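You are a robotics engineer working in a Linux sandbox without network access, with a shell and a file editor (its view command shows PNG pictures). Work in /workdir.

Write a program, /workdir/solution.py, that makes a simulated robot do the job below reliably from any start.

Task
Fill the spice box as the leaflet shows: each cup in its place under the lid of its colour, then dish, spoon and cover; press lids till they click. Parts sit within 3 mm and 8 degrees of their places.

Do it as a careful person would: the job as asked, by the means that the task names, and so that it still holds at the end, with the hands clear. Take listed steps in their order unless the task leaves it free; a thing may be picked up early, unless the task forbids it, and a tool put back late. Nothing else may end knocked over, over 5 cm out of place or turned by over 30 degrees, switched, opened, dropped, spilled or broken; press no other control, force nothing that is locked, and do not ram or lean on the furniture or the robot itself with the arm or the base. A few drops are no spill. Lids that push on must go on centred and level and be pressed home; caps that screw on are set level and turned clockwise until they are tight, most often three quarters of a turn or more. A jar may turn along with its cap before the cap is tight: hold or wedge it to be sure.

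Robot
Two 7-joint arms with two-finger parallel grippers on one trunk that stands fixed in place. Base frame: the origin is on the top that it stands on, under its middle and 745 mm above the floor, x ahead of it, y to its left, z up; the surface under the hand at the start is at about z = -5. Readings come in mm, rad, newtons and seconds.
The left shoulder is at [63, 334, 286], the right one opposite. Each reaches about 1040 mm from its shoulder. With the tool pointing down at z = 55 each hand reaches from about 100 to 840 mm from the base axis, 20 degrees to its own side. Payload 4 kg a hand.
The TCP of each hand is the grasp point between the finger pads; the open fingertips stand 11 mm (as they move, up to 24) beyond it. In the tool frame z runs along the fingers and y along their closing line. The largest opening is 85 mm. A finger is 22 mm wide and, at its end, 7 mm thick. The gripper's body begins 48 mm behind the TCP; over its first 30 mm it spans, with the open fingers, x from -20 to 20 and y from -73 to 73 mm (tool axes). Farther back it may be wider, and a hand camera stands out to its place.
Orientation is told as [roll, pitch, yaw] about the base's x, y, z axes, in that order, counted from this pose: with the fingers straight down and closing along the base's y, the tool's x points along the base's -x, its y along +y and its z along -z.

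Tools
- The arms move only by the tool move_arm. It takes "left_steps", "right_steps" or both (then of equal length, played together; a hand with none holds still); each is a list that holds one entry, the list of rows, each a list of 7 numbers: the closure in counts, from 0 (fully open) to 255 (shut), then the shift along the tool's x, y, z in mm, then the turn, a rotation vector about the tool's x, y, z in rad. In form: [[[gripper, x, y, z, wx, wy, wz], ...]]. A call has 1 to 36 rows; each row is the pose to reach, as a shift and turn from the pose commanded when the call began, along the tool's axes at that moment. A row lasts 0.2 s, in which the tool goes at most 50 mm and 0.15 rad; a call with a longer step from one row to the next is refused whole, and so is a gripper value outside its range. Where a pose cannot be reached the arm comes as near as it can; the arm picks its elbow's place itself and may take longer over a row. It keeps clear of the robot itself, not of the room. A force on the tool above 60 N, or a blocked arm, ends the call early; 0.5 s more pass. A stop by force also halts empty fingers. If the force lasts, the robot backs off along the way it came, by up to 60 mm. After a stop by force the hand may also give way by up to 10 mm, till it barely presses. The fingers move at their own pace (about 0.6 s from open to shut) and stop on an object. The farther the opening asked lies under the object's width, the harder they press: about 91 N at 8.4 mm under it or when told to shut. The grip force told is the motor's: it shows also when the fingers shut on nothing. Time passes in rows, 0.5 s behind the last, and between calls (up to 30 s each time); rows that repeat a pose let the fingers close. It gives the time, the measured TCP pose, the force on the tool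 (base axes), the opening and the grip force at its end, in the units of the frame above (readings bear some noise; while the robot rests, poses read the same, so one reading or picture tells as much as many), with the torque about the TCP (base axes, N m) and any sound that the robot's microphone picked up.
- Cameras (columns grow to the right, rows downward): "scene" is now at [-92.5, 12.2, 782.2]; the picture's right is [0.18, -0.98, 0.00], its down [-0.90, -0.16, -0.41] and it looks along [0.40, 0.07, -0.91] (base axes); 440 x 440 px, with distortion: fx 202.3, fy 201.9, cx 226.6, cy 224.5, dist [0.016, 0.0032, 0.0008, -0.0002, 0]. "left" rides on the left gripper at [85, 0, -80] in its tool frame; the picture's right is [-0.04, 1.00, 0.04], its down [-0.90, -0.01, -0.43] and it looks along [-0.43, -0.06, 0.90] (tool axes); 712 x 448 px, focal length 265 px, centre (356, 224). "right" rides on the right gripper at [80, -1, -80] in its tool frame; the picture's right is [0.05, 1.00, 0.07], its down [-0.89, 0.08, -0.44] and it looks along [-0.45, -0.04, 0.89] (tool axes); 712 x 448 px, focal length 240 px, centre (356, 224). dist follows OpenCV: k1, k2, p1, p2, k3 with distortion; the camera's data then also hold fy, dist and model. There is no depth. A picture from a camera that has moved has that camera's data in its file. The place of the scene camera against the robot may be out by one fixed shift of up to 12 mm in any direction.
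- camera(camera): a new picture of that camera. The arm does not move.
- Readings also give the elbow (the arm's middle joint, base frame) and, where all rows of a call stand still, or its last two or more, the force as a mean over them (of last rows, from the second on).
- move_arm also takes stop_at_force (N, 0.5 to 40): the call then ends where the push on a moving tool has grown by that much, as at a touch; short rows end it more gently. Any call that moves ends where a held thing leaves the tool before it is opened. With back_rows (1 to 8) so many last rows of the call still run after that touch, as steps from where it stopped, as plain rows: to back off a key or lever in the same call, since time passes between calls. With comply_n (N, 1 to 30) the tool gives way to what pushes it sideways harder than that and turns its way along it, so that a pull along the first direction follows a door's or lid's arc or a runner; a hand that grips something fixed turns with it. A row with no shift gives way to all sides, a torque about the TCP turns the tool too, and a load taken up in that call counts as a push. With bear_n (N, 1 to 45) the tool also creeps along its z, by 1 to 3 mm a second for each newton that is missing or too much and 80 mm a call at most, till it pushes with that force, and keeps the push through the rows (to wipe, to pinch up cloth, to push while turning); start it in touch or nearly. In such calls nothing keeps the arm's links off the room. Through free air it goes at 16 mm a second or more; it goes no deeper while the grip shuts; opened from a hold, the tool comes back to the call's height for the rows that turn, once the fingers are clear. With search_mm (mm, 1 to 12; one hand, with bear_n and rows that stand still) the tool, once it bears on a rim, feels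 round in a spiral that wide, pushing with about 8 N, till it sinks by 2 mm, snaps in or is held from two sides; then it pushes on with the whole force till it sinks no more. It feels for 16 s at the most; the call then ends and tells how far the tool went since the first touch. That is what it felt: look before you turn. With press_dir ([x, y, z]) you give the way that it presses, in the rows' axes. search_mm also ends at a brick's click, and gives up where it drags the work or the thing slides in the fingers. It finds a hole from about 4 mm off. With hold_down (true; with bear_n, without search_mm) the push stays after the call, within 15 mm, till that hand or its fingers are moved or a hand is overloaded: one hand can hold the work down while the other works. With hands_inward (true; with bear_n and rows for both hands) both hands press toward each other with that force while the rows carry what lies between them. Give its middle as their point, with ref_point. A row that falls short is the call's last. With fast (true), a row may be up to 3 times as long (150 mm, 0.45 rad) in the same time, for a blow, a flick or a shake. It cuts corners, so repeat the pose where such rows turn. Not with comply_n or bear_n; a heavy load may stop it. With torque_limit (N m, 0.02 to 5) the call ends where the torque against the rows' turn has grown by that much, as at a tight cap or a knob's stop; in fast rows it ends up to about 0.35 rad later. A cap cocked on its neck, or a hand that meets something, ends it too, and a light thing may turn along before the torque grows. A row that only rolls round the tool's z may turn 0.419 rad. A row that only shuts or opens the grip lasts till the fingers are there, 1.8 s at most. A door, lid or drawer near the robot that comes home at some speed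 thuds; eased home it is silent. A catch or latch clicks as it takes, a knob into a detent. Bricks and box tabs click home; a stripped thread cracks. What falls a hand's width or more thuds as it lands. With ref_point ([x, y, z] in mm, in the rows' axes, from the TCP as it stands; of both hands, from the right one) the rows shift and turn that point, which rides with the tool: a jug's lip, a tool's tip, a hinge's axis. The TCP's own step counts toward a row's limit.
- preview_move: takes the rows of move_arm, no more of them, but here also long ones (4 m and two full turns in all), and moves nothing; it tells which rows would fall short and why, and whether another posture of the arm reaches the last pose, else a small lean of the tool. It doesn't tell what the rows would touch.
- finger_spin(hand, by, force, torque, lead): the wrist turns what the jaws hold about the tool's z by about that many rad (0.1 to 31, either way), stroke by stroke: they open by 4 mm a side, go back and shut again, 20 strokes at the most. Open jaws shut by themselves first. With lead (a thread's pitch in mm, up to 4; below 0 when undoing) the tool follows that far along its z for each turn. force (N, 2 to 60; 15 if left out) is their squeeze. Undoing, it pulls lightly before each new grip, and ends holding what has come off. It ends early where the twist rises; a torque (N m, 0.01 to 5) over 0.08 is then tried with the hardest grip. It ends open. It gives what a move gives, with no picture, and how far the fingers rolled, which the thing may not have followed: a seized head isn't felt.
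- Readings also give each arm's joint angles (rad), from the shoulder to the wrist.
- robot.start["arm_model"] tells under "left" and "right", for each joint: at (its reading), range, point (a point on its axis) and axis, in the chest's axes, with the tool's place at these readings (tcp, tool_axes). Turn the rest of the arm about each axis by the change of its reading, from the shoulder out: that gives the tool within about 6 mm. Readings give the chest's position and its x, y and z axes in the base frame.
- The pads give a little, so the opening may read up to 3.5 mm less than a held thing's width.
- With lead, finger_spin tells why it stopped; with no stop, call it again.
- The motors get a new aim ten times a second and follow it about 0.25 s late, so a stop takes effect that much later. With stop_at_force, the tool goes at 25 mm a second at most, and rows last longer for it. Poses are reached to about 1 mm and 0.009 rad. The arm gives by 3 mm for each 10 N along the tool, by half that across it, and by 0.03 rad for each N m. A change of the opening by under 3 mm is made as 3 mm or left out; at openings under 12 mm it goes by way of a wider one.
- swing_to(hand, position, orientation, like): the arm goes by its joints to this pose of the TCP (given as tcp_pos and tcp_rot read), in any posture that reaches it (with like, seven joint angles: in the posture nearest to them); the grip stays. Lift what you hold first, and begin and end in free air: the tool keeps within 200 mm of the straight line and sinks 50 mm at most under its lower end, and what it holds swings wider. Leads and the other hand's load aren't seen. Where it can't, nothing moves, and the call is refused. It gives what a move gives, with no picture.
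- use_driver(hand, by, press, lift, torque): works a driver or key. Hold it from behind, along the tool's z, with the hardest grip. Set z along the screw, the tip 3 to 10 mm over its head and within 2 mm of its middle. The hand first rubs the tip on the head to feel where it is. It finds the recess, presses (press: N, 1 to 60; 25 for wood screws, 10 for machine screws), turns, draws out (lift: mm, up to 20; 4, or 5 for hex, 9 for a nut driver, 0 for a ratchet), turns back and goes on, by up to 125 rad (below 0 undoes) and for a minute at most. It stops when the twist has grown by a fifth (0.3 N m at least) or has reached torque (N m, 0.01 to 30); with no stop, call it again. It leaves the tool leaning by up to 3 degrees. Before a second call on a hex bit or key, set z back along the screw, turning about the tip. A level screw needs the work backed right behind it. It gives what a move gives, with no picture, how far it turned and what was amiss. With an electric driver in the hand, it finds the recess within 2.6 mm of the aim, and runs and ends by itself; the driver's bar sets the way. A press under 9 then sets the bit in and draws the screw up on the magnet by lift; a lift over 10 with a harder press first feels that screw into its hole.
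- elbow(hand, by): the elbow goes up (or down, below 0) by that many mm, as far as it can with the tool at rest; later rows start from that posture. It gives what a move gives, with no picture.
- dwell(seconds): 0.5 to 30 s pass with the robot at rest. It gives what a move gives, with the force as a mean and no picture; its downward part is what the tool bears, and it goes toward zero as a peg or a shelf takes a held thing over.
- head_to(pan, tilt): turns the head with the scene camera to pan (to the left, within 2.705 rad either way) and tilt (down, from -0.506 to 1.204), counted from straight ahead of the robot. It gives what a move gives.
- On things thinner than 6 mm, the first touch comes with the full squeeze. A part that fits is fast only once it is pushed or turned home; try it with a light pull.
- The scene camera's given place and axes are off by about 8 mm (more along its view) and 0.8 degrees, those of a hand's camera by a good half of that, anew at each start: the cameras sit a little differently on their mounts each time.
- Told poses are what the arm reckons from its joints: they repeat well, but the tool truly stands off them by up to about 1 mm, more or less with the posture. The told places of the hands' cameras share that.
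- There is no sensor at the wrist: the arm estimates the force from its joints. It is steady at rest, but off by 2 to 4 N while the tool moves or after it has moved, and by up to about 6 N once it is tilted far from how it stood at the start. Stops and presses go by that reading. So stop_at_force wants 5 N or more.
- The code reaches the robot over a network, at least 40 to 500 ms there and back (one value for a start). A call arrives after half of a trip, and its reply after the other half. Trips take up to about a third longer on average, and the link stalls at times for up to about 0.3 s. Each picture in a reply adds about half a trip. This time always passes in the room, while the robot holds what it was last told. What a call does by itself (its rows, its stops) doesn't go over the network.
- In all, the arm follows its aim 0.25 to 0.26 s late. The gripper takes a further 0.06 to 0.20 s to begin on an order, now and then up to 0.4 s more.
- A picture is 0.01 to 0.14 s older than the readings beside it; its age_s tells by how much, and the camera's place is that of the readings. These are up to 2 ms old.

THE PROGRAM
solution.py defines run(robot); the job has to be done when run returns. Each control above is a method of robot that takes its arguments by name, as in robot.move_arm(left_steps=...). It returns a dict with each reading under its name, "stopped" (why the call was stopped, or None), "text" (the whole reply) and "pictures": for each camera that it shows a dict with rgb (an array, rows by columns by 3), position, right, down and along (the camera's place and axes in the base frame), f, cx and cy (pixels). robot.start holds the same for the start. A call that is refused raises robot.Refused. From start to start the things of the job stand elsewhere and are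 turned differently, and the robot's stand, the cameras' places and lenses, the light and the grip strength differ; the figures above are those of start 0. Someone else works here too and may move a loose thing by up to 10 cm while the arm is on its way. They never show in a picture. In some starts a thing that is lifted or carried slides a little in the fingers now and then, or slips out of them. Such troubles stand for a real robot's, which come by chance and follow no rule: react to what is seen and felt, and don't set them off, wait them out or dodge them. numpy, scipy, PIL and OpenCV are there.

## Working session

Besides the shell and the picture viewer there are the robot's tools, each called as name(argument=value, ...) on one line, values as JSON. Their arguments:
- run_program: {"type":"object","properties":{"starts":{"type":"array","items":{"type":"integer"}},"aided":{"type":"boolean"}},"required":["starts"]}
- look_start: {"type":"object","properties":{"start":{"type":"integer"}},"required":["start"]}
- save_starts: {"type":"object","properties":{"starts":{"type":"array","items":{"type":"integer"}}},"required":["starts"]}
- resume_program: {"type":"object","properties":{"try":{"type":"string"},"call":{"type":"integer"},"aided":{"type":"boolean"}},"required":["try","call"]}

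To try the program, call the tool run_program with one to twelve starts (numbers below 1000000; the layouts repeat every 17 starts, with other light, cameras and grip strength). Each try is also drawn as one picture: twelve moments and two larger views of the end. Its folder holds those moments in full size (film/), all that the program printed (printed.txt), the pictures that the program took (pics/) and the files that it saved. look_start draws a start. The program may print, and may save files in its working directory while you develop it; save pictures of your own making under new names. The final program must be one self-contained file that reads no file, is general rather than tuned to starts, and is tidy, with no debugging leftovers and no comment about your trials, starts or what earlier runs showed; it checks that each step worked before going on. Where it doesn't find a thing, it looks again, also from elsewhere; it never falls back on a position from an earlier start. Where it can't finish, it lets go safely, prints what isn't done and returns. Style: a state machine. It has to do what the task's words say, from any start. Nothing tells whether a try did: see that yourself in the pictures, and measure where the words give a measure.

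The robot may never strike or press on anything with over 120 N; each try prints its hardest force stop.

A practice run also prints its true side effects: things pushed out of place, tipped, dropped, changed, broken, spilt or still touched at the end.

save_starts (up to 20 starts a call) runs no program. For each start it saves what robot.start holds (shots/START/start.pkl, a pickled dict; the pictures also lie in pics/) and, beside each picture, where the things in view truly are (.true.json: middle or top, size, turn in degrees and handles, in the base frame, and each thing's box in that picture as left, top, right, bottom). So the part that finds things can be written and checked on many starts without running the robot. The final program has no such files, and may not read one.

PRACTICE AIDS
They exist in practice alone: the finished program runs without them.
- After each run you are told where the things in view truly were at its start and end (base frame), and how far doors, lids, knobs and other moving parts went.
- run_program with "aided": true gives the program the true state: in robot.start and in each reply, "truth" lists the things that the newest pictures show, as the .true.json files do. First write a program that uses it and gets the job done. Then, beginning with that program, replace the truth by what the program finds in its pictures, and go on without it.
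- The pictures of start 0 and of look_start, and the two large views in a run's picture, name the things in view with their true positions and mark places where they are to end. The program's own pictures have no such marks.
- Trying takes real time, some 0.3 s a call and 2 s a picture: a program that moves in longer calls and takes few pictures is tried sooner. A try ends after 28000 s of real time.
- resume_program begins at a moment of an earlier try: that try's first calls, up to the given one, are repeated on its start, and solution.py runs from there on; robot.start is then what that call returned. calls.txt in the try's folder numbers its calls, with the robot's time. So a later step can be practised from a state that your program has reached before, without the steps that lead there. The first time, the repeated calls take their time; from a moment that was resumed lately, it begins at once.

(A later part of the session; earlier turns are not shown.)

```bash
cd /workdir && cat src/d_shapes.py
```

```text
# ---------------------------------------------------------------- shapes
# A curve has a row for each of its points: the point, its tangent, and a sign that tells
# whether the picture is brighter (1) or darker (-1) on its left as seen from above, or either (0).

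def circle(radius, z=0.0, count=48, sign=0, x=0.0):
    angles = np.arange(count) * 2 * np.pi / count
    c, s, o = np.cos(angles), np.sin(angles), np.zeros(count)
    return np.column_stack([x + radius * c, radius * s, o + z, -s, c, o, o + sign])


def line(a, b, count, sign=0):
    a, b = np.asarray(a, float), np.asarray(b, float)
    return np.array([[*(a + (k + 0.5) / count * (b - a)), *unit(b - a), sign] for k in range(count)])


def rectangle(half_x, half_y, count, sign=0):
    corners = [(half_x, half_y, 0), (-half_x, half_y, 0), (-half_x, -half_y, 0), (half_x, -half_y, 0)]
    return np.concatenate([line(corners[i - 1], corners[i], count, sign) for i in range(4)])


def faces(curve, eye):
    """Where the wall that stands on a curve turns its outside to the eye."""
    return np.sum(np.cross(curve[:, 3:6], UP) * (eye - curve[:, :3]), axis=1) > 0


def silhouette(curve, depth, eye):
    """The outline of a slab with this top edge: its foot on the near side, its top on the far side."""
    return curve - np.outer(faces(curve, eye), [0, 0, depth, 0, 0, 0, 0])


class Board(Estimate):
    """The board's top: x, y, z, the bearing toward the leaflet, its depth and its length."""

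    def __init__(self, x, y, facing, z=3.0, length=BOARD_SIZE[0]):
        super().__init__([x, y, z, facing, BOARD_SIZE[1], length], [20, 20, 0, 0.05, 10, 25])

    @property
    def frame(self):
        return pose(self.values[:3], turn(UP * self.values[3]))

    def outline(self, view):
        return rectangle(150, 400, 40, 1)

    def place(self, points, view=None):
        return apply(self.frame, points * [self.values[4] / 300, self.values[5] / 800, 1])

    def inset(self, point):
        """How far a point lies inside the board's edge."""
        return float(np.min(self.values[4:] / 2 - np.abs(apply(inverse(self.frame), point)[:2])))


class Leaflet(Estimate):
    """The leaning sheet: x, y, z of the middle of its lower edge, the bearing of its back, and its slope."""

    def __init__(self, place, facing):
        super().__init__([*place, facing, LEAFLET_SLOPE], [30, 30, 2, 0.08, 0.02])

    @property
    def stand(self):
        return pose(self.values[:3], turn(UP * self.values[3]))

    @property
    def frame(self):
        """x runs to the reader's right and y up the sheet, from its middle."""
        return (self.stand @ pose(rotation=turn(-UP * np.pi / 2) @ turn([self.values[4], 0, 0]))
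                @ pose((0, LEAFLET_SIZE[1] / 2, 0)))

    def outline(self, view):
        return rectangle(LEAFLET_SIZE[0] / 2, LEAFLET_SIZE[1] / 2, 30)

    def place(self, points, view=None):
        return apply(self.frame, points)


class Pads(Estimate):
    """The edges of the open finger pads, which tell how a camera sits on its hand."""

    def __init__(self, opening):
        super().__init__([], [])
        y, tip = opening / 2 + 0.1, tip_reach(opening)
        heel = tip - 37.2
        edges = np.concatenate([
            line((9, y, tip), (-9, y, tip), 12), line((9, y, heel), (-9, y, heel), 10),
            line((-11, y, tip - 3), (-11, y, heel + 2), 16), line((-11, y + 0.5, heel), (-11, y + 3.5, heel), 4),
            line((11, y + 1.4, tip - 3), (11, y + 1.4, heel + 2), 14), line((11, y + 2, heel), (11, y + 6, heel), 8),
            line((11, y + PAD_THICK, tip - 10), (11, y + PAD_THICK, heel + 2), 12)])
        self.edges = np.concatenate([edges, edges * [1, -1, 1, 1, -1, 1, 1]])

    def outline(self, view):
        return self.edges

    def place(self, points, view):
        return apply(view.tool, points)


class Grip:
    """A way to hold a part: where the fingertips meet in the part's axes, and the tool's axes there."""

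    def __init__(self, tips, side, lean, width, room, for_fitting=True, risk=0.0):
        axes = pointing_down(side, lean)
        self.tool = pose(tips - axes[:, 2] * tip_reach(width), axes)
        self.lean, self.width, self.for_fitting, self.risk = lean, width, for_fitting, risk + 8 * abs(lean)
        self.opening, self.release = width + room, width + room / 2 + 1


def knob_grips(radius, foot):
    """Grips across an upright knob that keep the fingertips just over its foot."""
    return [Grip(UP * (foot + 1.5 + 11 * np.sin(abs(lean))), 0, lean, 2 * radius, 11, abs(lean) < 0.2)
            for lean in (0, 0.17, -0.17, 0.35, -0.35, 0.5, -0.5)]


class Part(Estimate):
    """A part of the set: x, y, z of the middle of its widest circle, its two tilts and its bearing.

    RADIUS is that circle's, FOOT and TOP are how far the part reaches below and above it.
    DIP is how far it sinks, on being fitted, past the first rim that it could meet.
    DRUMS are the cylinders that it is made of: radius, lower end, upper end and, if hollow, inner radius.
    """
    RADIUS = FOOT = TOP = DIP = 0.0
    SPREAD = (10, 10, 5, 0.15, 0.15, 0)
    DRUMS = ()
    LEAST_SUPPORT = 0.3
    ROUND, CLICKS = True, False
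    COLOURS = (None,)

    def __init__(self, size, place=(0, 0, 0), yaw=0.0, colour=None):
        super().__init__([*place, 0, 0, yaw], self.SPREAD)
        self.size, self.colour = size, colour
        self.views = []

    @property
    def name(self):
        return " ".join(filter(None, [self.colour, type(self).__name__.lower()]))

    @property
    def scale(self):
        return self.size.values[0]

    @property
    def centre(self):
        return self.values[:3].copy()

    @property
    def frame(self):
        return pose(self.values[:3], turn([*self.values[3:5], 0]) @ turn(UP * self.values[5]))

    @frame.setter
    def frame(self, matrix):
        lean = turn_between(UP, matrix[:3, 2])
        self.values[:] = (*matrix[:3, 3], *turn_of(lean)[:2], bearing(lean.T @ matrix[:3, 0]))
        self.expected = self.values.copy()

    def at(self, frame):
        """A like part at another pose."""
        twin = type(self)(self.size, colour=self.colour)
        twin.frame = frame
        return twin

    def place(self, points, view=None):
        return apply(self.frame, np.asarray(points) * self.scale)

    def local(self, points):
        return apply(inverse(self.frame), points) / self.scale

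    def outline(self, view):
        return np.concatenate(self.curves(self.local(view.eye)))

    def curves(self, eye):
        raise NotImplementedError

    def patches(self, eye):
        """The surfaces that tell its colour, by their names in TONES."""
        return {}

    def solids(self):
        return [Drum(self.frame, *np.multiply(drum, self.scale)) for drum in self.DRUMS]

    def beads(self):
        return np.concatenate([solid.beads() for solid in self.solids()])


class Tin(Part):
    RADIUS, FOOT, INNER, FLOOR, RING = 81.0, 70.0, 78.7, 66.7, 52.0
    SPREAD = (10, 10, 5, 0, 0, 0)
    DRUMS = ((RADIUS, -FOOT, 0, INNER), (RADIUS, -FOOT, -FLOOR))

    def curves(self, eye):
        floor = circle(self.INNER + 0.4, -self.FLOOR, 40)
        at_rim = floor[:, :2] + (eye[:2] - floor[:, :2]) * self.FLOOR / (eye[2] + self.FLOOR)
        return [circle(self.RADIUS, 0, 90), circle(self.INNER, 0, 90), floor[np.hypot(*at_rim.T) < self.INNER - 4]]


class Dish(Part):
    RADIUS, FOOT, INNER, FLOOR, POST, FLANGE, DIP = 81.0, 17.0, 74.8, 13.0, 6.0, 2.0, 15.0
    DRUMS = ((RADIUS, -FOOT, 0, INNER), (INNER, -FOOT, -FLOOR), (POST, -FLOOR, 0))
    LEAST_SUPPORT = 0.36

    def curves(self, eye):
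        return [silhouette(circle(self.RADIUS, 0, 90), self.FLANGE, eye), circle(self.INNER, 0, 90),
                circle(self.POST - 0.5, 0, 12)]

    def grips(self):
        return knob_grips(self.POST * self.scale, -self.FLOOR * self.scale)


class Cover(Part):
    RADIUS, FOOT, TOP, KNOB, DISC, DIP = 85.0, 13.0, 16.0, 12.0, 3.0, 10.0
    DRUMS = ((RADIUS, -FOOT, 0), (KNOB, 0, TOP))
    LEAST_SUPPORT = 0.4
    CLICKS = True

    def curves(self, eye):
        return [circle(self.RADIUS - 0.4, -2, 120), silhouette(circle(self.KNOB - 0.5, self.TOP, 30, -1), self.TOP, eye)]

    def grips(self):
        return knob_grips(self.KNOB * self.scale, 0)


class Cup(Part):
    RADIUS, FOOT, INNER, SPICE, DIP = 25.0, 34.0, 22.5, 8.0, 34.0
    DRUMS = ((RADIUS, -FOOT, 0),)
    LEAST_SUPPORT = 0.35
    COLOURS = COLOURS

    def curves(self, eye):
        foot = circle(self.RADIUS - 1.3, -self.FOOT, 40)
        return [circle(self.RADIUS, 0, 40, 1), circle(self.INNER, 0, 40, -1), foot[faces(foot, eye * [0.4, 0.4, 1])]]

    def patches(self, eye):
        wall = np.concatenate([circle(self.RADIUS - 0.5, z, 36) for z in (-10, -16, -22, -28)])
        return {"wall": wall[faces(wall, eye * [0.3, 0.3, 1])],
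                "spice": np.concatenate([circle(radius, -4, 24) for radius in (4, 8, 12)])}

    def grips(self):
        """Pinches of the wall, which need little room, and grips across the cup, which hold it better."""
        inside, outside = np.sqrt((self.INNER * self.scale) ** 2 - 11 ** 2), self.RADIUS * self.scale
        tips = np.array([0, (inside + outside) / 2, 1.3 - self.SPICE * self.scale])
        return ([Grip(tips, side, 0, outside - inside, 9, risk=7) for side in (0, np.pi)]
                + [Grip(-UP * 14, 0, 0, 2 * outside, 11)]
                + [Grip(-UP * 18 + heading(0) * 8 * np.tan(lean), 0, lean, 2 * outside, 11, False)
                   for lean in (0.2, -0.2, 0.4, -0.4, 0.55, -0.55)])


class Lid(Part):
    RADIUS, FOOT, TOP, KNOB, DISC, DIP = 25.0, 8.0, 12.0, 7.5, 3.0, 5.0
    DRUMS = ((RADIUS, -FOOT, 0), (KNOB, 0, TOP))
    COLOURS = COLOURS
    CLICKS = True

    def curves(self, eye):
        return [silhouette(circle(self.RADIUS, -1.3, 56), 1.2, eye), circle(self.KNOB - 0.7, self.TOP, 20)]

    def patches(self, eye):
        return {"lid": np.concatenate([circle(radius, 0, 24) for radius in (13, 17, 21)])}

    def grips(self):
        return knob_grips(self.KNOB * self.scale, 0)


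class Spoon(Part):
    """Its frame lies in the middle of the ring's top, with x toward the bowl."""
    RADIUS, FOOT, TOP, HOLE, BOWL, LENGTH, HANDLE, DIP = 11.0, 4.0, 6.4, 7.0, 13.5, 56.5, 4.0, 13.0
    SPREAD = (10, 10, 5, 0.15, 0.15, 0.3)
    ROUND = False

    def curves(self, eye):
        ring, bowl = circle(self.RADIUS, 0, 28), circle(self.BOWL, self.TOP, 32, x=self.LENGTH)
        start, end = self.RADIUS + 1, self.LENGTH - self.BOWL - 1
        return [ring[ring[:, 0] < 9], circle(self.HOLE, 0, 20), bowl[bowl[:, 0] > end + 3],
                line((start, -self.HANDLE, 0), (end, -self.HANDLE, 0), 12),
                line((end, self.HANDLE, 0), (start, self.HANDLE, 0), 12)]

    def solids(self):
        pieces = np.array([(self.LENGTH, self.BOWL, -self.FOOT, self.TOP), (0, self.RADIUS, -self.FOOT, 0)]
                          + [(x, self.HANDLE + 1, -self.FOOT, 0) for x in (15, 23, 31, 39)]) * self.scale
        return [Drum(self.frame @ pose((x, 0, 0)), *drum) for x, *drum in pieces]

    def grips(self):
        tips = np.array([27 * self.scale, 0, 0.8 - self.FOOT * self.scale])
        return [Grip(tips, side, 0, 2 * self.HANDLE * self.scale, 11) for side in (np.pi, 0)]


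class Hold(Estimate):
    """How a held part has slid between the pads: along the tool's x and z, and round its y."""

    def __init__(self, part, grip, slide=(0, 0, 0)):
        super().__init__(slide, [2, 2, 0.1])
        self.part, self.grip = part, grip

    @property
    def frame(self):
        """The part's pose in the tool's frame."""
        x, z, pitch = self.values
        pivot = UP * (tip_reach(self.grip.width) - 3)
        return pose(pivot + (x, 0, z), turn([0, pitch, 0])) @ pose(-pivot) @ inverse(self.grip.tool)

    @property
    def has_slid(self):
        return np.hypot(*self.values[:2]) > 4 or abs(self.values[2]) > 0.06

    def as_grip(self):
        grip = copy.copy(self.grip)
        grip.tool = inverse(self.frame)
        return grip

    def outline(self, view):
        return self.part.at(view.tool @ self.frame).outline(view)

    def place(self, points, view):
        return apply(view.tool @ self.frame, points * self.part.scale)
```

```bash
cd /workdir && cat src/e_find.py src/f_body.py
```

```text
# ---------------------------------------------------------------- finding things

def find_board(view):
    """The light rectangle of the board on the darker top, and how clear it is."""
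    cell, band = 6.0, 3
    xs, ys = np.arange(-150, 900, cell), np.arange(-1000, 1000, cell)
    half_x, half_y = (int(size / 2 / cell) for size in BOARD_SIZE[::-1])
    tone = np.log(view.smooth.mean(axis=2) + 10)
    best = (-1.0, None)
    for facing in np.radians(np.arange(-80, 81, 2)):
        points = level_grid(pose(rotation=turn(UP * facing)), xs, ys)
        pixels, shown = view.sees(points)
        plan = cv2.blur(sample(tone, pixels), (3, 3))
        total = 0
        for axis, half, length in ((1, half_x, half_y), (0, half_y, half_x)):
            rise = np.clip(np.roll(plan, -band, axis) - np.roll(plan, band, axis), -0.3, 0.3) / 0.3
            rise *= np.roll(shown, -band, axis) & np.roll(shown, band, axis)
            rise = cv2.blur(rise, (1, 2 * length) if axis else (2 * length, 1))
            total = total + (np.roll(rise, half, axis) - np.roll(rise, -half, axis)) * (0.3 if axis else 0.2)
        total *= np.linalg.norm(points, axis=2) < 750
        at = np.unravel_index(np.argmax(total), total.shape)
        if total[at] > best[0]:
            best = (float(total[at]), Board(*points[at][:2], facing))
    fit([(best[1], view)], (24, 20, 16, 12, 8, 6))
    return best[1], best[0]


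def best_fit(trials, views, reaches):
    """Fits each of these shapes; gives the one that the views bear out best, after its support."""
    for shape in trials:
        fit([(shape, view) for view in views], reaches)
    return max(((support(shape, views, 0.1), shape) for shape in trials), key=lambda pair: pair[0])


def refine_board(board, height, views):
    """The board as the hands' views show it: first its long edges are tried further in and out, then each end."""
    for ahead, aside, longer in ((1, 0, 0), (0, 0.5, 1), (0, -0.5, 1)):
        trials = [Board(*apply(board.frame, (by * ahead, by * aside, 0))[:2], board.values[3], height,
                        board.values[5] + by * longer) for by in (-44, -22, 0, 22, 44)]
        _, board = best_fit(trials, views, (18, 12, 7, 3))
    return board


def find_leaflet(board, views):
    """The sheet that stands behind the board."""
    trials = [Leaflet(apply(board.frame, (board.values[4] / 2 + 22, aside, 0)), board.values[3])
              for aside in range(-156, 157, 12)]
    return best_fit(trials, views, (14, 10, 6, 4, 2))


def seat_camera(pads, view):
    """Corrects a hand camera's mount till the open finger pads lie where its picture shows them."""
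    mount = view.mount
    shifts = np.array(list(itertools.product(np.arange(-15, 16, 1.0), np.arange(-15, 16, 1.5), np.arange(-26, 27, 2.0))))
    local = [apply(inverse(view.told) @ view.tool, pads.edges[:, :3] + step * pads.edges[:, 3:6]) - shifts[:, None]
             for step in (0, 0.2)]
    pixels, ahead = (points[..., :2] / points[..., 2:] * view.focal + view.centre for points in local)
    angles = 2 * np.arctan2(*(ahead - pixels).T[::-1]).T
    seen = sample(view.grain, pixels)
    results = []
    for shift in shifts[np.argsort(np.sum(seen[..., 0] * np.cos(angles) + seen[..., 1] * np.sin(angles), axis=1))[:15]]:
        mount.values[:] = (*shift, 0, 0, 0)
        fit([(pads, view)], (1.5, 1.2, 0.8, 0.6, 0.6), [mount])
        results.append((Edges(pads, view, 0.5).support, tuple(mount.values)))
    quality, mount.values[:] = max(results)
    return quality


def stencil(part, yaw, cell, shape):
    """What grain shows round a part that is seen from above, on a grid that wraps round the part's origin."""
    curve = np.concatenate(part.curves(UP * 1e5))
    curve = curve[np.abs(curve[:, 2]) < 8]
    cells = np.round(curve[:, :3] @ turn(UP * yaw).T * part.scale / cell).astype(int)
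    angles = 2 * (np.arctan2(curve[:, 4], curve[:, 3]) + yaw) + np.pi
    kernel = np.zeros((*shape, 2), np.float32)
    np.add.at(kernel, (cells[:, 1] + shape[0] // 2, cells[:, 0] + shape[1] // 2),
              np.column_stack([np.cos(angles), np.sin(angles)]) / len(curve))
    return fft.ifftshift(cv2.GaussianBlur(kernel, (0, 0), (1 + part.RADIUS / 30) / cell), axes=(0, 1))


def plan_grains(views, plan):
    """The spectrum of each view's grain on a level grid of points, where it looks down on that steeply enough."""
    fields = []
    for view in views:
        pixels, shown = view.sees(plan)
        steep = np.linalg.norm(plan - view.eye, axis=2) < 2.1 * (view.eye[2] - plan[..., 2])
        fields.append(fft.rfft2(grain(sample(view.smooth, pixels)) * (shown & steep)[..., None], axes=(0, 1)))
    return fields


def sightings(part, fields, plan, count):
    """Where the grains show something like the part, best first: (score, point, bearing)."""
    cell = np.linalg.norm(plan[0, 1] - plan[0, 0])
    yaws = np.arange(0, 2 * np.pi, np.pi / 20) if part.spread[5] else np.zeros(1)
    scores = np.zeros((len(yaws), *plan.shape[:2]), np.float32)
    for score, yaw in zip(scores, yaws):
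        kernel = fft.rfft2(stencil(part, yaw, cell, score.shape), axes=(0, 1)).conj()
        for field in fields:
            match = fft.irfft2(field[..., 0] * kernel[..., 0] + field[..., 1] * kernel[..., 1], score.shape)
            score += np.maximum(match, 0) * match * match
    best, yaw = scores.max(axis=0), yaws[scores.argmax(axis=0)] + bearing(plan[0, 1] - plan[0, 0])
    peaks = map(tuple, np.argwhere((best == maximum_filter(best, int(24 / cell))) & (best > 0)))
    return [(best[at], plan[at], yaw[at]) for at in sorted(peaks, key=lambda at: -best[at])[:count]]


def best_views(part, views, count=4, least_share=0.55):
    """The views that show most of the part from nearest by."""
    rated = []
    for view in views:
        share = view.sees(part.place(part.outline(view)[:, :3]), part)[1].mean()
        sight = view.eye - part.centre
        if share >= least_share and sight[2] > 0.45 * np.linalg.norm(sight):
            rated.append((sight @ sight / sight[2] / share, view))
    return [view for _, view in sorted(rated, key=lambda pair: pair[0])[:count]]


def agreement(part, view, shifts):
    """How well a view's grain runs along a part's outline, for each of these shifts of the part."""
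    curve = part.outline(view)[::2]
    points = part.place(curve[:, :3])
    pixels, shown = view.sees(points, part)
    angles = 2 * np.arctan2(*(view.project(part.place(curve[:, :3] + 0.2 * curve[:, 3:6])) - pixels)[shown].T[::-1])
    seen = sample(view.grain, view.project(points[shown] + shifts[:, None]))
    return -np.sum(seen[..., 0] * np.cos(angles) + seen[..., 1] * np.sin(angles), axis=1) / len(curve)


def locate(part, views, reach=10.0):
    """The part as the views show it, within reach of where it is thought to be and maybe tilted, after its support."""
    shifts = np.array(list(itertools.product(np.linspace(-reach, reach, 9), repeat=3)))
    trials = []
    for tilt in [0 * UP] + [0.26 * heading(angle) for angle in np.arange(8) * np.pi / 4]:
        frame = pose(part.centre, turn(tilt) @ part.frame[:3, :3])
        scores = sum(agreement(part.at(frame), view, shifts) for view in views)
        trials.append((scores.max(), part.at(shifted(frame, shifts[scores.argmax()]))))
    tilted = max(trials[1:], key=lambda trial: trial[0])[1]
    quality, found = best_fit([trials[0][1], tilted], views, (4, 3, 2, 1.4, 1))
    found.views = views
    return quality, found


def refit_level(part, views):
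    """Refits where a part stands that is known to stand level at its height; tells whether the views bear it out."""
    trial = part.at(part.frame)
    trial.spread[2:5] = 0
    fit([(trial, view) for view in views], (3, 2, 1.4, 1, 1))
    seen = support(trial, views, 0.4) >= 0.8 * part.LEAST_SUPPORT
    if seen:
        part.frame = trial.frame
    return seen


def fit_hold(hold, view):
    """Fits how a part sits in the fingers, trying further off if it is not plainly where it was; gives the support."""
    quality, best = best_fit([Hold(hold.part, hold.grip)], [view], (4, 3, 2, 1.4, 1, 0.7))
    if quality < 0.5:
        slides = itertools.product((-6, 0, 6), (0, 5), (-0.3, -0.15, 0, 0.15, 0.3))
        slid_quality, slid = best_fit([Hold(hold.part, hold.grip, slide) for slide in slides], [view], (4, 3, 2, 1.4, 1, 0.7))
        if slid_quality > quality + 0.08:
            quality, best = slid_quality, slid
    hold.values[:] = best.values
    return quality


def gauge_tin(board, size, views):
    """The tin, roughly; sets the scale of the set by its rim."""
    trials = []
    for scale in np.arange(0.88, 1.13, 0.02):
        size.values[0] = scale
        plan = level_grid(board.frame, np.arange(-240, 260, 2), np.arange(-400, 400, 2), Tin.FOOT * scale)
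        trials += [(score, scale, point) for score, point, _ in sightings(Tin(size), plan_grains(views, plan), plan, 1)]
    _, size.values[0], point = max(trials, key=lambda trial: trial[0])
    return Tin(size, point)


def tone_gaps(colours, surface):
    """How far colours, as shares of the paper's white, lie from each of COLOURS on a kind of surface."""
    gaps = np.log(colours[..., None, :] + 0.15) - np.log(np.array(TONES[surface]) / 100 + 0.15)
    return np.linalg.norm(gaps - 0.75 * gaps.mean(axis=-1, keepdims=True), axis=-1)


def paper_white(leaflet, views):
    """The colour of the leaflet's paper in these views, or None if they don't show it."""
    grid = level_grid(leaflet.frame, np.arange(-200, 200, 10), np.arange(-140, 140, 10))
    whites = [np.percentile(seen, 75, axis=0) for seen in (view.colours(grid) for view in views) if len(seen) > 150]
    return np.median(whites, axis=0) if whites else None


def read_ring(leaflet, view, white):
    """From the drawing of the lids: its misfit, and each colour's bearing from the reader's right (None: middle)."""
    patch = np.concatenate([circle(radius, 0, 16)[:, :3] for radius in (5, 7)])
    best = (np.inf, None)
    for dx, dy, phase in itertools.product(np.arange(-8, 9), np.arange(-8, 9), np.radians(np.arange(0, 60, 1.5))):
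        bearings = [None, *(phase + np.arange(6) * np.pi / 3)]
        places = np.array([UP * 0, *map(heading, bearings[1:])]) * DRAWN_RING
        points = (places[:, None] + patch) * [1, DRAWN_SQUASH, 0] + [DRAWN_LIDS[0] + dx, DRAWN_LIDS[1] + dy, 0]
        gaps = tone_gaps(sample(view.smooth, view.project(leaflet.place(points))) / white, "print").mean(axis=1)
        slots, colours = linear_sum_assignment(gaps)
        if gaps[slots, colours].mean() < best[0]:
            best = (gaps[slots, colours].mean(), {COLOURS[c]: bearings[slot] for slot, c in zip(slots, colours)})
    return best


def read_spoon(leaflet, view, white):
    """From the drawing of the spoon: its bearing from the reader's right, or None."""
    sheet = level_grid(pose((*DRAWN_SPOON, 0)), np.arange(-42, 42, 0.5), np.arange(-32, 30, 0.5))
    pixels, shown = view.sees(leaflet.place(sheet))
    red, green, blue = np.log(sample(view.smooth, pixels) / white + 0.04).transpose(2, 0, 1)
    brass = sheet[shown & (green - blue > 0.2) & (red - green < 1.2 * (green - blue))][:, :2] / [1, DRAWN_SQUASH]
    if len(brass) < 200:
        return None
    axis = np.linalg.eigh(np.cov(brass.T))[1][:, 1]
    along = brass @ axis
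    return bearing(axis * np.sign(np.median(along) - np.percentile(along, [2, 98]).mean()))


# ---------------------------------------------------------------- solids, to keep clear of things

class Rod:
    def __init__(self, a, b, radius):
        self.a, self.b, self.radius = np.asarray(a, float), np.asarray(b, float), radius

    def distance(self, points):
        axis = self.b - self.a
        share = np.clip((points - self.a) @ axis / (axis @ axis), 0, 1)
        return np.linalg.norm(points - self.a - share[..., None] * axis, axis=-1) - self.radius

    def beads(self):
        count = int(np.linalg.norm(self.b - self.a) / self.radius * 1.5) + 2
        return beads(np.linspace(self.a, self.b, count), self.radius)


class Drum:
    """A cylinder round a frame's z between two heights; with an inner radius, a tube."""

    def __init__(self, frame, radius, low, high, inner=None):
        self.frame, self.to_local, self.radius, self.low, self.high = frame, inverse(frame), radius, low, high
        self.inner = -radius if inner is None else inner

    def distance(self, points):
        local = apply(self.to_local, points)
        r, z = np.hypot(local[..., 0], local[..., 1]), local[..., 2]
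        return np.maximum(np.maximum(r - self.radius, self.inner - r), np.maximum(z - self.high, self.low - z))

    def hides(self, points, eye):
        """Which lines of sight pass through it on their way up to the eye."""
        points, eye = apply(self.to_local, points), apply(self.to_local, eye)
        rise = np.maximum(eye[2] - points[:, 2:], 1)
        first, last = ((points + np.clip((z - points[:, 2:]) / rise, 0, 1) * (eye - points))[:, :2]
                       for z in (self.low, self.high))
        way = last - first
        share = np.clip(-np.sum(first * way, axis=1) / (np.sum(way * way, axis=1) + 1e-9), 0, 1)
        return ((points[:, 2] < self.high - 2) & (np.hypot(*(first + share[:, None] * way).T) < self.radius + 1.5)
                & ((np.hypot(*last.T) > self.inner - 1.5) | (np.hypot(*first.T) > self.radius)))

    def beads(self):
        rims = [circle(self.radius, z, int(self.radius / 2) + 8)[:, :3] for z in (self.low, self.high)]
        return beads(apply(self.frame, np.concatenate(rims)), 1)


class Box:
    def __init__(self, frame, low, high):
        self.to_local, self.low, self.high = inverse(frame), np.array(low), np.array(high)

    def distance(self, points):
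        local = apply(self.to_local, points)
        return np.maximum(local - self.high, self.low - local).max(axis=-1)


def beads(points, radius):
    """Balls as rows of x, y, z and radius."""
    return np.column_stack([points, np.full(len(points), float(radius))])


def carried(matrix, balls):
    return np.column_stack([apply(matrix, balls[:, :3]), balls[:, 3]])


def hidden(points, eye, drums):
    behind = np.zeros(len(points), bool)
    for drum in drums if len(points) else ():
        if drum.distance(points).min() < 2 * (drum.high - drum.low):
            behind |= drum.hides(points, eye)
    return behind


def clearance(balls, solids):
    return min((float((solid.distance(balls[:, :3]) - balls[:, 3]).min()) for solid in solids), default=1e3)


TRUNK = [Rod((0, 0, -20), (0, 0, 15), 55), Rod((0, 0, 0), (0, 0, 110), 32), Rod((-55, 0, 108), (50, 0, 108), 34),
         Rod((0, 0, 130), (-85, 0, 450), 28), Rod((-85, 0, 450), (-105, 0, 720), 30)]


def tip_reach(opening):
    """How far the fingertips stand beyond the TCP."""
    return float(np.sqrt(57.5 ** 2 - (opening / 2 - 5.7) ** 2) - 33.6)


def skin(faces, spacing):
    """Points on the sides of the solid that lies between two like end faces."""
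    points = []
    for face in np.linspace(*faces, int(np.linalg.norm(faces[1][0] - faces[0][0]) / spacing) + 2):
        for a, b in zip(face, np.roll(face, 1, axis=0)):
            points.append(np.linspace(a, b, int(np.linalg.norm(b - a) / spacing) + 1, endpoint=False))
    return np.concatenate(points)


def prism(outline_yz, half_x, spacing=14):
    return skin(np.array([[(x, y, z) for y, z in outline_yz] for x in (-half_x, half_x)], float), spacing)


def block(xs, half_y, zs):
    outline = [(-half_y, zs[0]), (half_y, zs[0]), (half_y, zs[1]), (-half_y, zs[1])]
    return prism(outline, (xs[1] - xs[0]) / 2, 25) + [np.mean(xs), 0, 0]


def hand_pieces(opening, lens):
    """The hand in the tool's frame as convex pieces, each with the margin that it is to keep."""
    y, z = opening / 2, tip_reach(opening)
    finger = [
        (prism([(y, z), (y + PAD_THICK, z), (y + PAD_THICK, z - 38), (y, z - 38)], 11, 6), 0.5),
        (prism([(y + 4, z - 6), (y + 12, z - 6), (y + 12, z - 38), (y + 4, z - 38)], 7.5, 9), 0.5),
        (prism([(y + 1, z - 37), (y + 13, z - 37), (y + 26, z - 42), (y + 32, z - 52), (y + 1, z - 52)], 13.5), 1),
        (prism([(y + 19, z - 52), (y + 30, z - 47), (62 + y / 8, -66 - y / 2), (58 + y / 8, -74 - y / 2), (30, -88)],
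               14, 20), 3),
        (prism([(y + 1, z - 56), (y + 13, z - 56), (20, -80), (7, -80)], 19, 25), 3),
    ]
    body = [prism([(-14, -50), (14, -50), (40, -80), (40, -98), (-40, -98), (-40, -80)], 18, 25),
            skin(np.array([circle(38, z, 12)[:, :3] for z in (-92, -200)]), 25), block((-22, 16), 18, (-34, 2)) + lens,
            block((38, 86), 48, (-175, -130)), block((-54, -30), 22, (-118, -80))]
    return finger + [(points * [1, -1, 1], margin) for points, margin in finger] + [(points, 8) for points in body]
```

```bash
cd /workdir && cat src/g_arm.py src/h_bench.py
```

```text
# ---------------------------------------------------------------- the robot

class Setback(Exception):
    """A step did not work; the job can go on from a fresh look."""


def paced(pose_at, step):
    """Poses along a way (pose_at takes 0 to 1), one a row, with a gentle start and end."""
    probes = [pose_at(t) for t in np.linspace(0, 1, 9)]
    count = max(1, int(np.ceil(8 * max(
        max(np.linalg.norm(b[:3, 3] - a[:3, 3]) / step, angle_between(a, b) / ROW_TURN)
        for a, b in zip(probes, probes[1:])))))
    return [pose_at(t) for t in np.append((np.arange(count) + 0.5) / count, 1.0)]


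def straight(a, b, step=ROW_STEP):
    rotvec = turn_of(a[:3, :3].T @ b[:3, :3])
    return paced(lambda t: pose(a[:3, 3] + t * (b[:3, 3] - a[:3, 3]), a[:3, :3] @ turn(t * rotvec)), step)


class Arm:
    """One arm: where it can go, what it reads, and its plain moves."""

    def __init__(self, rig, side):
        self.rig, self.side = rig, side
        model = rig.readings["arm_model"][side]
        joints = np.array(model["point"] + [model["tcp"]]) + rig.readings["chest position"]
        self.shoulder = np.append(joints[0, :2], joints[1, 2])
        self.upper, self.fore, self.hand = np.linalg.norm(np.diff(joints[1::2], axis=0), axis=1)
        self.base = [Rod(self.shoulder * [1, 1, 0], self.shoulder, 50), Rod(self.shoulder - UP * 20, self.shoulder, 68)]
        self.senses = np.sign([model["axis"][0][2], -np.dot(model["axis"][6], self.pose[:3, 2])])
        self.aim = self.pose
        self.opening = FULL_OPENING
        self.mount = Estimate(np.zeros(6), [4, 4, 8, 0.006, 0.006, 0.006])
        self.told_camera = inverse(self.pose) @ View(rig.readings["pictures"][side], self.mount).told
        self.home = self.pose
        self.load = np.zeros((0, 4))

    def read(self, name):
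        return self.rig.readings[f"{self.side}_{name}"]

    @property
    def pose(self):
        return pose(self.read("tcp_pos"), Rotation.from_euler("xyz", self.read("tcp_rot")).as_matrix() @ TOOL_AT_ZERO)

    @property
    def camera(self):
        """The camera's pose in the tool's frame."""
        return self.told_camera @ pose(self.mount.values[:3], turn(self.mount.values[3:]))

    @property
    def winding(self):
        """How far the last joint has rolled the hand, counted like the roll of to_polar."""
        return self.read("joint angles")[6] * self.senses[1]

    def wrist(self, tool):
        return tool[:3, 3] - self.hand * tool[:3, 2]

    def elbow(self, tool):
        span = self.wrist(tool) - self.shoulder
        length, way = np.linalg.norm(span), unit(span)
        along = (self.upper ** 2 - self.fore ** 2 + length ** 2) / (2 * length)
        return self.shoulder + along * way + np.sqrt(max(self.upper ** 2 - along ** 2, 0)) * unit(UP - way * way[2])

    def slack(self, tool):
        """How far a pose lies inside the arm's reach, in about mm."""
        wrist = self.wrist(tool)
        length = np.linalg.norm(wrist - self.shoulder)
        bend = np.arccos(np.clip(unit(wrist - self.elbow(tool)) @ tool[:3, 2], -1, 1))
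        return min(length - 256, self.upper + self.fore - 10 - length, flat_distance(wrist, self.shoulder) - 170,
                   200 * (1.93 - bend))

    def ease(self, tool):
        """The slack, with that of the first and the last joint; below 0 the pose is not to be used."""
        azimuth, *_, roll = self.to_polar(tool)
        return min(self.slack(tool), 200 * (2.7 - abs(roll)), 200 * (2.8 - abs(azimuth)))

    def to_polar(self, tool):
        """A pose as the arm sees it: the wrist's bearing and distance, the height, two leans and the roll."""
        span = self.wrist(tool) - self.shoulder
        local = turn(-UP * bearing(span)) @ tool[:3, :3]
        lean = turn_between(-UP, local[:, 2])
        return np.array([bearing(span), np.hypot(*span[:2]), tool[2, 3], *turn_of(lean)[:2],
                         bearing(lean.T @ local[:, 0])])

    def from_polar(self, polar):
        azimuth, radius, height, lean_x, lean_y, roll = polar
        axes = turn(UP * azimuth) @ turn([lean_x, lean_y, 0]) @ pointing_down(roll)
        place = self.shoulder + radius * heading(azimuth) + self.hand * axes[:, 2]
        return pose([place[0], place[1], height], axes)

    def links(self, tool, elbow):
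        wrist = self.wrist(tool)
        return [Rod(self.shoulder, elbow, 66), Rod(elbow, wrist, 54), Rod(wrist, apply(tool, [0, 0, -140]), 48)]

    def rods(self, tool=None):
        """The whole arm as rods: as it stands, or as it would at a pose."""
        tool, elbow = (self.pose, self.read("elbow")) if tool is None else (tool, self.elbow(tool))
        hand = [((0, 42, -90), (0, 42, 0), 32), ((0, -42, -90), (0, -42, 0), 32), ((62, 0, -150), (75, 0, -105), 45)]
        return self.base + self.links(tool, elbow) + [Rod(apply(tool, a), apply(tool, b), r) for a, b, r in hand]

    def hand_beads(self, opening):
        return np.concatenate([beads(*piece) for piece in hand_pieces(opening, self.camera[:3, 3])])

    def rows(self, path):
        """The poses as rows for move_arm, with turns that run on past half a circle."""
        closure = int(round(255 * (1 - np.clip(self.opening / FULL_OPENING, 0, 1))))
        rows, last = [], np.zeros(3)
        for tool in path:
            step = inverse(self.aim) @ tool
            short = turn_of(step[:3, :3])
            last = min((short, short - 2 * np.pi * unit(short)), key=lambda rotvec: np.linalg.norm(rotvec - last))
            rows.append([closure, *step[:3, 3].tolist(), *last.tolist()])
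        return rows

    def can_follow(self, path):
        """Whether the robot itself finds the way within its reach."""
        picked = [path[i] for i in np.unique(np.linspace(0, len(path) - 1, MOST_ROWS).round().astype(int))]
        try:
            reply = self.rig.robot.preview_move(**{f"{self.side}_steps": [self.rows(picked)]})
        except self.rig.robot.Refused:
            return False
        return not any("fall short" in key for key in reply)

    def follow(self, path, **options):
        """Moves through the poses, one a row, and tells whether the hand got to the end."""
        while path:
            rows = list(itertools.takewhile(lambda row: np.linalg.norm(row[4:]) < 2.0, self.rows(path[:MOST_ROWS])))
            reply = self.rig.call("move_arm", **{f"{self.side}_steps": [rows]}, **options)
            self.aim, path = path[len(rows) - 1], path[len(rows):]
            if reply["stopped"] or any("out of reach" in key for key in reply):
                self.trim()
                return False
        return True

    def go(self, goal, step=ROW_STEP, **options):
        return self.follow(straight(self.aim, goal, step), **options)

    def trim(self):
        """Takes the measured pose for the commanded one, so that the next move makes up the difference."""
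        measured = self.pose
        self.aim = measured if angle_between(measured, self.aim) > 0.015 else pose(measured[:3, 3], self.aim[:3, :3])

    def set_opening(self, opening):
        self.opening = opening
        self.follow([self.aim] * 2)
        return self.read("width")

    def straighten(self, goal):
        """Swings to a pose in free air, with the elbow upright and the wrist unwound."""
        like = [float(self.to_polar(goal)[0] * self.senses[0]), 0.1, 0.0, 1.7, 0.0, 1.3, 0.0]
        angles = Rotation.from_matrix(goal[:3, :3] @ TOOL_AT_ZERO).as_euler("xyz")
        self.rig.call("swing_to", hand=self.side, position=goal[:3, 3].tolist(), orientation=angles.tolist(), like=like)
        self.aim = self.pose

    def look(self, picture=None):
        view = View(picture or self.rig.picture(self.side), self.mount, self.pose)
        for points, _ in hand_pieces(self.read("width"), self.camera[:3, 3])[:-3]:
            view.hide_solid(apply(view.tool, points))
        view.hide_rods(TRUNK + self.rods()[:3] + self.rig.other(self).rods())
        return view


class Rig:
    """The robot with its newest readings."""

    def __init__(self, robot):
        self.robot, self.readings = robot, robot.start
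        self.arms = [Arm(self, side) for side in HANDS]
        self.head_mount = Estimate(np.zeros(6), [10, 10, 15, 0.015, 0.015, 0.015])
        self.sounds = ""

    def call(self, control, **arguments):
        self.readings = getattr(self.robot, control)(**arguments)
        self.sounds += str(self.readings.get("heard") or "")
        return self.readings

    def heard_click(self):
        return "snap" in self.sounds or "click" in self.sounds

    def other(self, arm):
        return self.arms[1 - self.arms.index(arm)]

    def picture(self, camera):
        return self.robot.camera(camera=camera)["pictures"][camera]

    def look(self, picture=None):
        view = View(picture or self.picture("scene"), self.head_mount)
        view.hide_rods(TRUNK[:-1] + self.arms[0].rods() + self.arms[1].rods())
        return view


# ---------------------------------------------------------------- what is known

class Bench:
    """What is known of the room, of the set's parts, and of where the leaflet wants them."""

    def __init__(self, board):
        self.board, self.leaflet = board, None
        self.size = Estimate([1.0], [0.05])
        self.whites = {}
        self.bearings = {}
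        self.parts = {}
        self.last_seen = {}
        self.fitted = []
        self.box_lost = False

    @property
    def tin(self):
        return self.parts["tin"]

    @property
    def box_top(self):
        """The part by which the box is seen from above."""
        return self.parts[next((name for name in ("cover", "dish") if name in self.fitted), "tin")]

    @property
    def ceiling(self):
        """The height above which hands and loads travel."""
        return max([self.board.values[2] + 70] + [part.centre[2] + part.TOP for part in self.parts.values()]) + 15

    def solids(self, skip=()):
        frame, far = self.board.frame, 3000
        bounds = [Box(frame, (WORK_ZONE[0], -far, -far), (far, far, far)),
                  Box(frame, (-far, WORK_ZONE[1], -far), (far, far, far)),
                  Box(frame, (-far, -far, -far), (far, -WORK_ZONE[2], far))]
        if self.leaflet is None:
            return bounds + [Box(frame, (-far, -far, -far), (far, far, 90)),
                             Box(frame @ pose((165, 0, 0), turn([0, -0.96, 0])), (0, -280, -300), (335, 320, 0))]
        sheet, board = np.array(LEAFLET_SIZE) / 2 + 4, self.board.values[4:] / 2
        room = [Box(frame, (-far, -far, -far), (far, far, -BOARD_THICK)), Box(frame, (*-board, -far), (*board, 0)),
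                Box(self.leaflet.frame, (*-sheet, -300), (*sheet, 4))]
        return bounds + room + [solid for name, part in self.parts.items() if name not in skip for solid in part.solids()]

    def steps(self):
        """The names of the parts to be fitted, step by step; within a step their order is free."""
        ring = sorted((c for c in COLOURS if self.bearings.get(c) is not None), key=self.bearings.get)
        middle = [c for c in COLOURS if c not in ring]
        return [[f"{c} cup" for c in middle], [f"{c} cup" for c in ring], [f"{c} lid" for c in middle + ring],
                ["dish"], ["spoon"], ["cover"]]

    def undone(self):
        steps = [[name for name in step if name not in self.fitted] for step in self.steps()]
        return [step for step in steps if step]

    def missing(self):
        return [name for step in self.undone() for name in step if name not in self.parts]

    def slot(self, colour):
        """Where the middle of the rim of that colour's cup belongs."""
        angle = self.bearings[colour]
        return self.tin.place((0 if angle is None else Tin.RING * heading(angle)) + UP * (Cup.FOOT - Tin.FLOOR))

    def place_of(self, part):
        """The pose in which a part belongs."""
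        if isinstance(part, Cup):
            return pose(self.slot(part.colour))
        below, rise = {Lid: (f"{part.colour} cup", Lid.DISC), Dish: ("tin", Dish.FLANGE),
                       Spoon: ("dish", Spoon.FOOT - Dish.FLOOR), Cover: ("dish", Cover.DISC)}[type(part)]
        return pose(self.parts[below].centre + UP * rise * part.scale, turn(UP * self.bearings.get(part.name, 0.0)))

    def aim_for(self, part):
        """Its place; for a cup, moved a little to where the wall and the other cups leave it most room."""
        place = self.place_of(part)
        if not isinstance(part, Cup):
            return place
        shifts = level_grid(pose(), *[np.linspace(-1.2, 1.2, 13)] * 2).reshape(-1, 3)
        others = [self.parts[f"{c} cup"].centre if f"{c} cup" in self.fitted else self.slot(c)
                  for c in COLOURS if c != part.colour]
        spans = np.linalg.norm((place[:3, 3] + shifts[:, None] - [self.tin.centre, *others])[..., :2], axis=2)
        room = np.minimum((Tin.INNER - Cup.RADIUS) * part.scale - spans[:, 0],
                          spans[:, 1:].min(axis=1) - 2 * Cup.RADIUS * part.scale)
        return shifted(place, shifts[np.argmax(room - 0.3 * np.linalg.norm(shifts, axis=1))])

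    def in_place(self, part, limit=PLACE_LIMIT):
        place = self.place_of(part)
        askew = tilt_of(part.frame) if part.ROUND else angle_between(part.frame, place)
        return np.linalg.norm(part.centre - place[:3, 3]) < limit and askew < TURN_LIMIT

    def note(self, view):
        """Tells a view which parts stand in it."""
        view.screens = {name: part.solids()[0] for name, part in self.parts.items()}
        return view

    def forget(self, name):
        self.last_seen[name] = self.parts.pop(name).centre

    def colour_gaps(self, part):
        """How far the part's looks lie from each colour that its kind comes in."""
        seen = {}
        for view in part.views:
            for surface, patch in part.patches(part.local(view.eye)).items():
                seen.setdefault(surface, []).extend(view.colours(part.place(patch[:, :3]), part) / self.whites[view.mount])
        gaps = [tone_gaps(np.median(colours, axis=0), surface) for surface, colours in seen.items() if len(colours) > 15]
        return np.mean(gaps, axis=0) if gaps else np.full(len(part.COLOURS), 0.3 * bool(seen))

    def may_be_real(self, part, quality):
        """Whether a sighting is clear enough, rests on something, and is not better explained by a known part."""
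        solids = self.solids() + TRUNK
        core = beads(part.place(circle(0.6 * part.RADIUS, -part.FOOT / 2, 8)[:, :3]), 0)
        rivals = [known for known in self.parts.values()
                  if np.linalg.norm(known.centre - part.centre) < part.RADIUS / 2 and abs(known.RADIUS - part.RADIUS) < 5]
        return (quality >= part.LEAST_SUPPORT and clearance(core, solids) > -3 and clearance(part.beads(), solids) < 9
                and all(type(known) is not type(part) and support(known, part.views) < quality for known in rivals))

    def candidates(self, kind, views, xs, ys, levels, count):
        """Parts of a kind that the views seem to show, other than the known ones, each after its support."""
        views, solids, seen = [self.note(view) for view in views], self.solids() + TRUNK, []
        for level in levels:
            plan = level_grid(self.board.frame, np.arange(*xs, 2), np.arange(*ys, 2), level + kind.FOOT * self.tin.scale)
            hints = [kind(self.size, point, yaw)
                     for _, point, yaw in sightings(kind(self.size), plan_grains(views, plan), plan, 60)
                     if clearance(beads([point - UP * (kind.FOOT - 7)], 0), solids) > -1]
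            seen += [locate(hint, shown) for hint in hints[:count] if (shown := best_views(hint, views))]
        found = []
        for quality, part in sorted(seen, key=lambda pair: -pair[0]):
            if self.may_be_real(part, quality) and all(flat_distance(part.centre, p.centre) > 30 for _, p in found):
                found.append((quality, part))
        return found

    def name_them(self, found, wanted):
        """Takes on those of the found parts that look like the wanted colours (indices) of their kind."""
        gaps = np.array([self.colour_gaps(part) for _, part in found])
        worth = ([[quality - 0.15] for quality, _ in found] - 3 * gaps + 2 * gaps.min(axis=1, keepdims=True))[:, wanted]
        for row, column in zip(*linear_sum_assignment(np.maximum(worth, 0), maximize=True)):
            if worth[row, column] > 0:
                part = found[row][1]
                part.colour = part.COLOURS[wanted[column]]
                self.parts[part.name] = part
                self.settle(part)

    def take_stock(self, views, xs, ys, levels=(-BOARD_THICK / 2,)):
        """Looks for the missing parts in a region of the board's frame, resting at these heights over the board."""
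        for kind, spare in ((Cover, 3), (Dish, 3), (Spoon, 4), (Cup, 3), (Lid, 3), (Cup, 14), (Lid, 14)):
            wanted = [i for i, c in enumerate(kind.COLOURS) if kind(self.size, colour=c).name not in self.parts]
            if wanted and (found := self.candidates(kind, views, xs, ys, levels, spare + len(wanted))):
                self.name_them(found, wanted)

    def confirm(self, part, view):
        """Refits a loose part with a new view; tells whether that shows it about where it was thought to be."""
        quality, trial = locate(part, [view], 6.0)
        gaps = self.colour_gaps(trial)
        if quality < part.LEAST_SUPPORT or gaps[part.COLOURS.index(part.colour)] > gaps.min() + 0.15:
            return False
        moved = np.linalg.norm(np.cross(trial.centre - part.centre, unit(view.eye - part.centre))) > 3
        part.views = [view] + ([] if moved else best_views(part, part.views, 3))
        part.frame = trial.frame
        fit([(part, seen) for seen in part.views], (3, 2, 1.4, 1))
        self.settle(part)
        return True

    def settle(self, part):
        """Refits as level a part that seems nearly so and has no edge under it."""
        balls = part.beads()
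        insets = [self.board.inset(point) for point in balls[::3, :3]]
        if tilt_of(part.frame) < 0.16 and min(insets) * max(insets) > 0 and balls[:, 2].min() < self.board.values[2] + 6:
            level = part.at(pose(part.centre, turn(UP * part.values[5])))
            level.spread[3:5] = 0
            fit([(level, view) for view in part.views], (2, 1.4, 1))
            part.frame = level.frame

    def move_box(self, shift, angle=0.0):
        """Shifts the box with all that is fitted, and turns that round the tin's axis."""
        motion = pose(self.tin.centre + shift, turn(UP * angle)) @ pose(-self.tin.centre)
        for name in ["tin"] + self.fitted:
            self.parts[name].frame = motion @ self.parts[name].frame
        self.bearings = {name: None if way is None else way + angle for name, way in self.bearings.items()}

    def cup_tops(self):
        """What is seen of each cup in the open tin: its lid if it has one, else itself."""
        tops = {self.parts[name].colour: self.parts[name] for name in self.fitted}
        return [] if None in tops else list(tops.values())

    def cup_error(self, top):
        return (top.centre - self.slot(top.colour)) * [1, 1, 0]

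    def follow_ring(self):
        """Turns the places round the tin's axis to where the ring of cups stands."""
        turns = [wrap(bearing(top.centre - self.tin.centre) - self.bearings[top.colour])
                 for top in self.cup_tops() if self.bearings[top.colour] is not None]
        self.bearings = {name: None if way is None else way + np.mean(turns or 0) for name, way in self.bearings.items()}

    def confirm_box(self, view):
        """Refits the box, and the open cups in it, with a new view; tells whether that shows it where it was."""
        top = self.box_top.at(self.box_top.frame)
        top.spread = np.array([5, 5, 0.1, 0, 0, 0])
        fit([(top, view)], (4, 3, 2, 1.4, 1, 1))
        self.box_lost = support(top, [view], 0.15) < 0.25
        if not self.box_lost:
            self.move_box(top.centre - self.box_top.centre)
            for cup in self.cup_tops():
                if isinstance(cup, Cup):
                    refit_level(cup, [view])
        return not self.box_lost

    def find_box(self, views):
        """Looks for the box round where it was, and how the cups in it are turned; tells whether it is found."""
        top, span = self.box_top, np.arange(-260, 260, 2)
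        plan = level_grid(pose(top.centre), span, span)
        for view in views:
            view.screens = {}
        hints = [top.at(pose(point)) for _, point, _ in sightings(top, plan_grains(views, plan), plan, 2)]
        for hint in hints:
            hint.spread[2:5] = 0.1, 0, 0
        quality, found = best_fit(hints, views, (8, 6, 4, 3, 2, 1)) if hints else (0.0, top)
        self.box_lost = quality < top.LEAST_SUPPORT or abs(found.centre[2] - top.centre[2]) > 12
        if self.box_lost:
            return False
        self.move_box(found.centre - top.centre)
        views = [self.note(view) for view in views]
        self.move_box(0.0, max(np.radians(np.arange(-180, 180, 3)), key=lambda angle: self.ring_likeness(angle, views)))
        for cup_top in self.cup_tops():
            refit_level(cup_top, views)
        self.follow_ring()
        return True

    def ring_likeness(self, angle, views):
        """How well the cups' edges and colours are met if the tin has turned by this angle."""
        motion, total = pose(self.tin.centre, turn(UP * angle)) @ pose(-self.tin.centre), -0.05 * abs(angle)
        for top in self.cup_tops():
            turned = top.at(motion @ top.frame)
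            turned.views = views
            total += np.mean([agreement(turned, view, np.zeros((1, 3))) for view in views])
            total -= self.colour_gaps(turned)[COLOURS.index(top.colour)]
        return total
```

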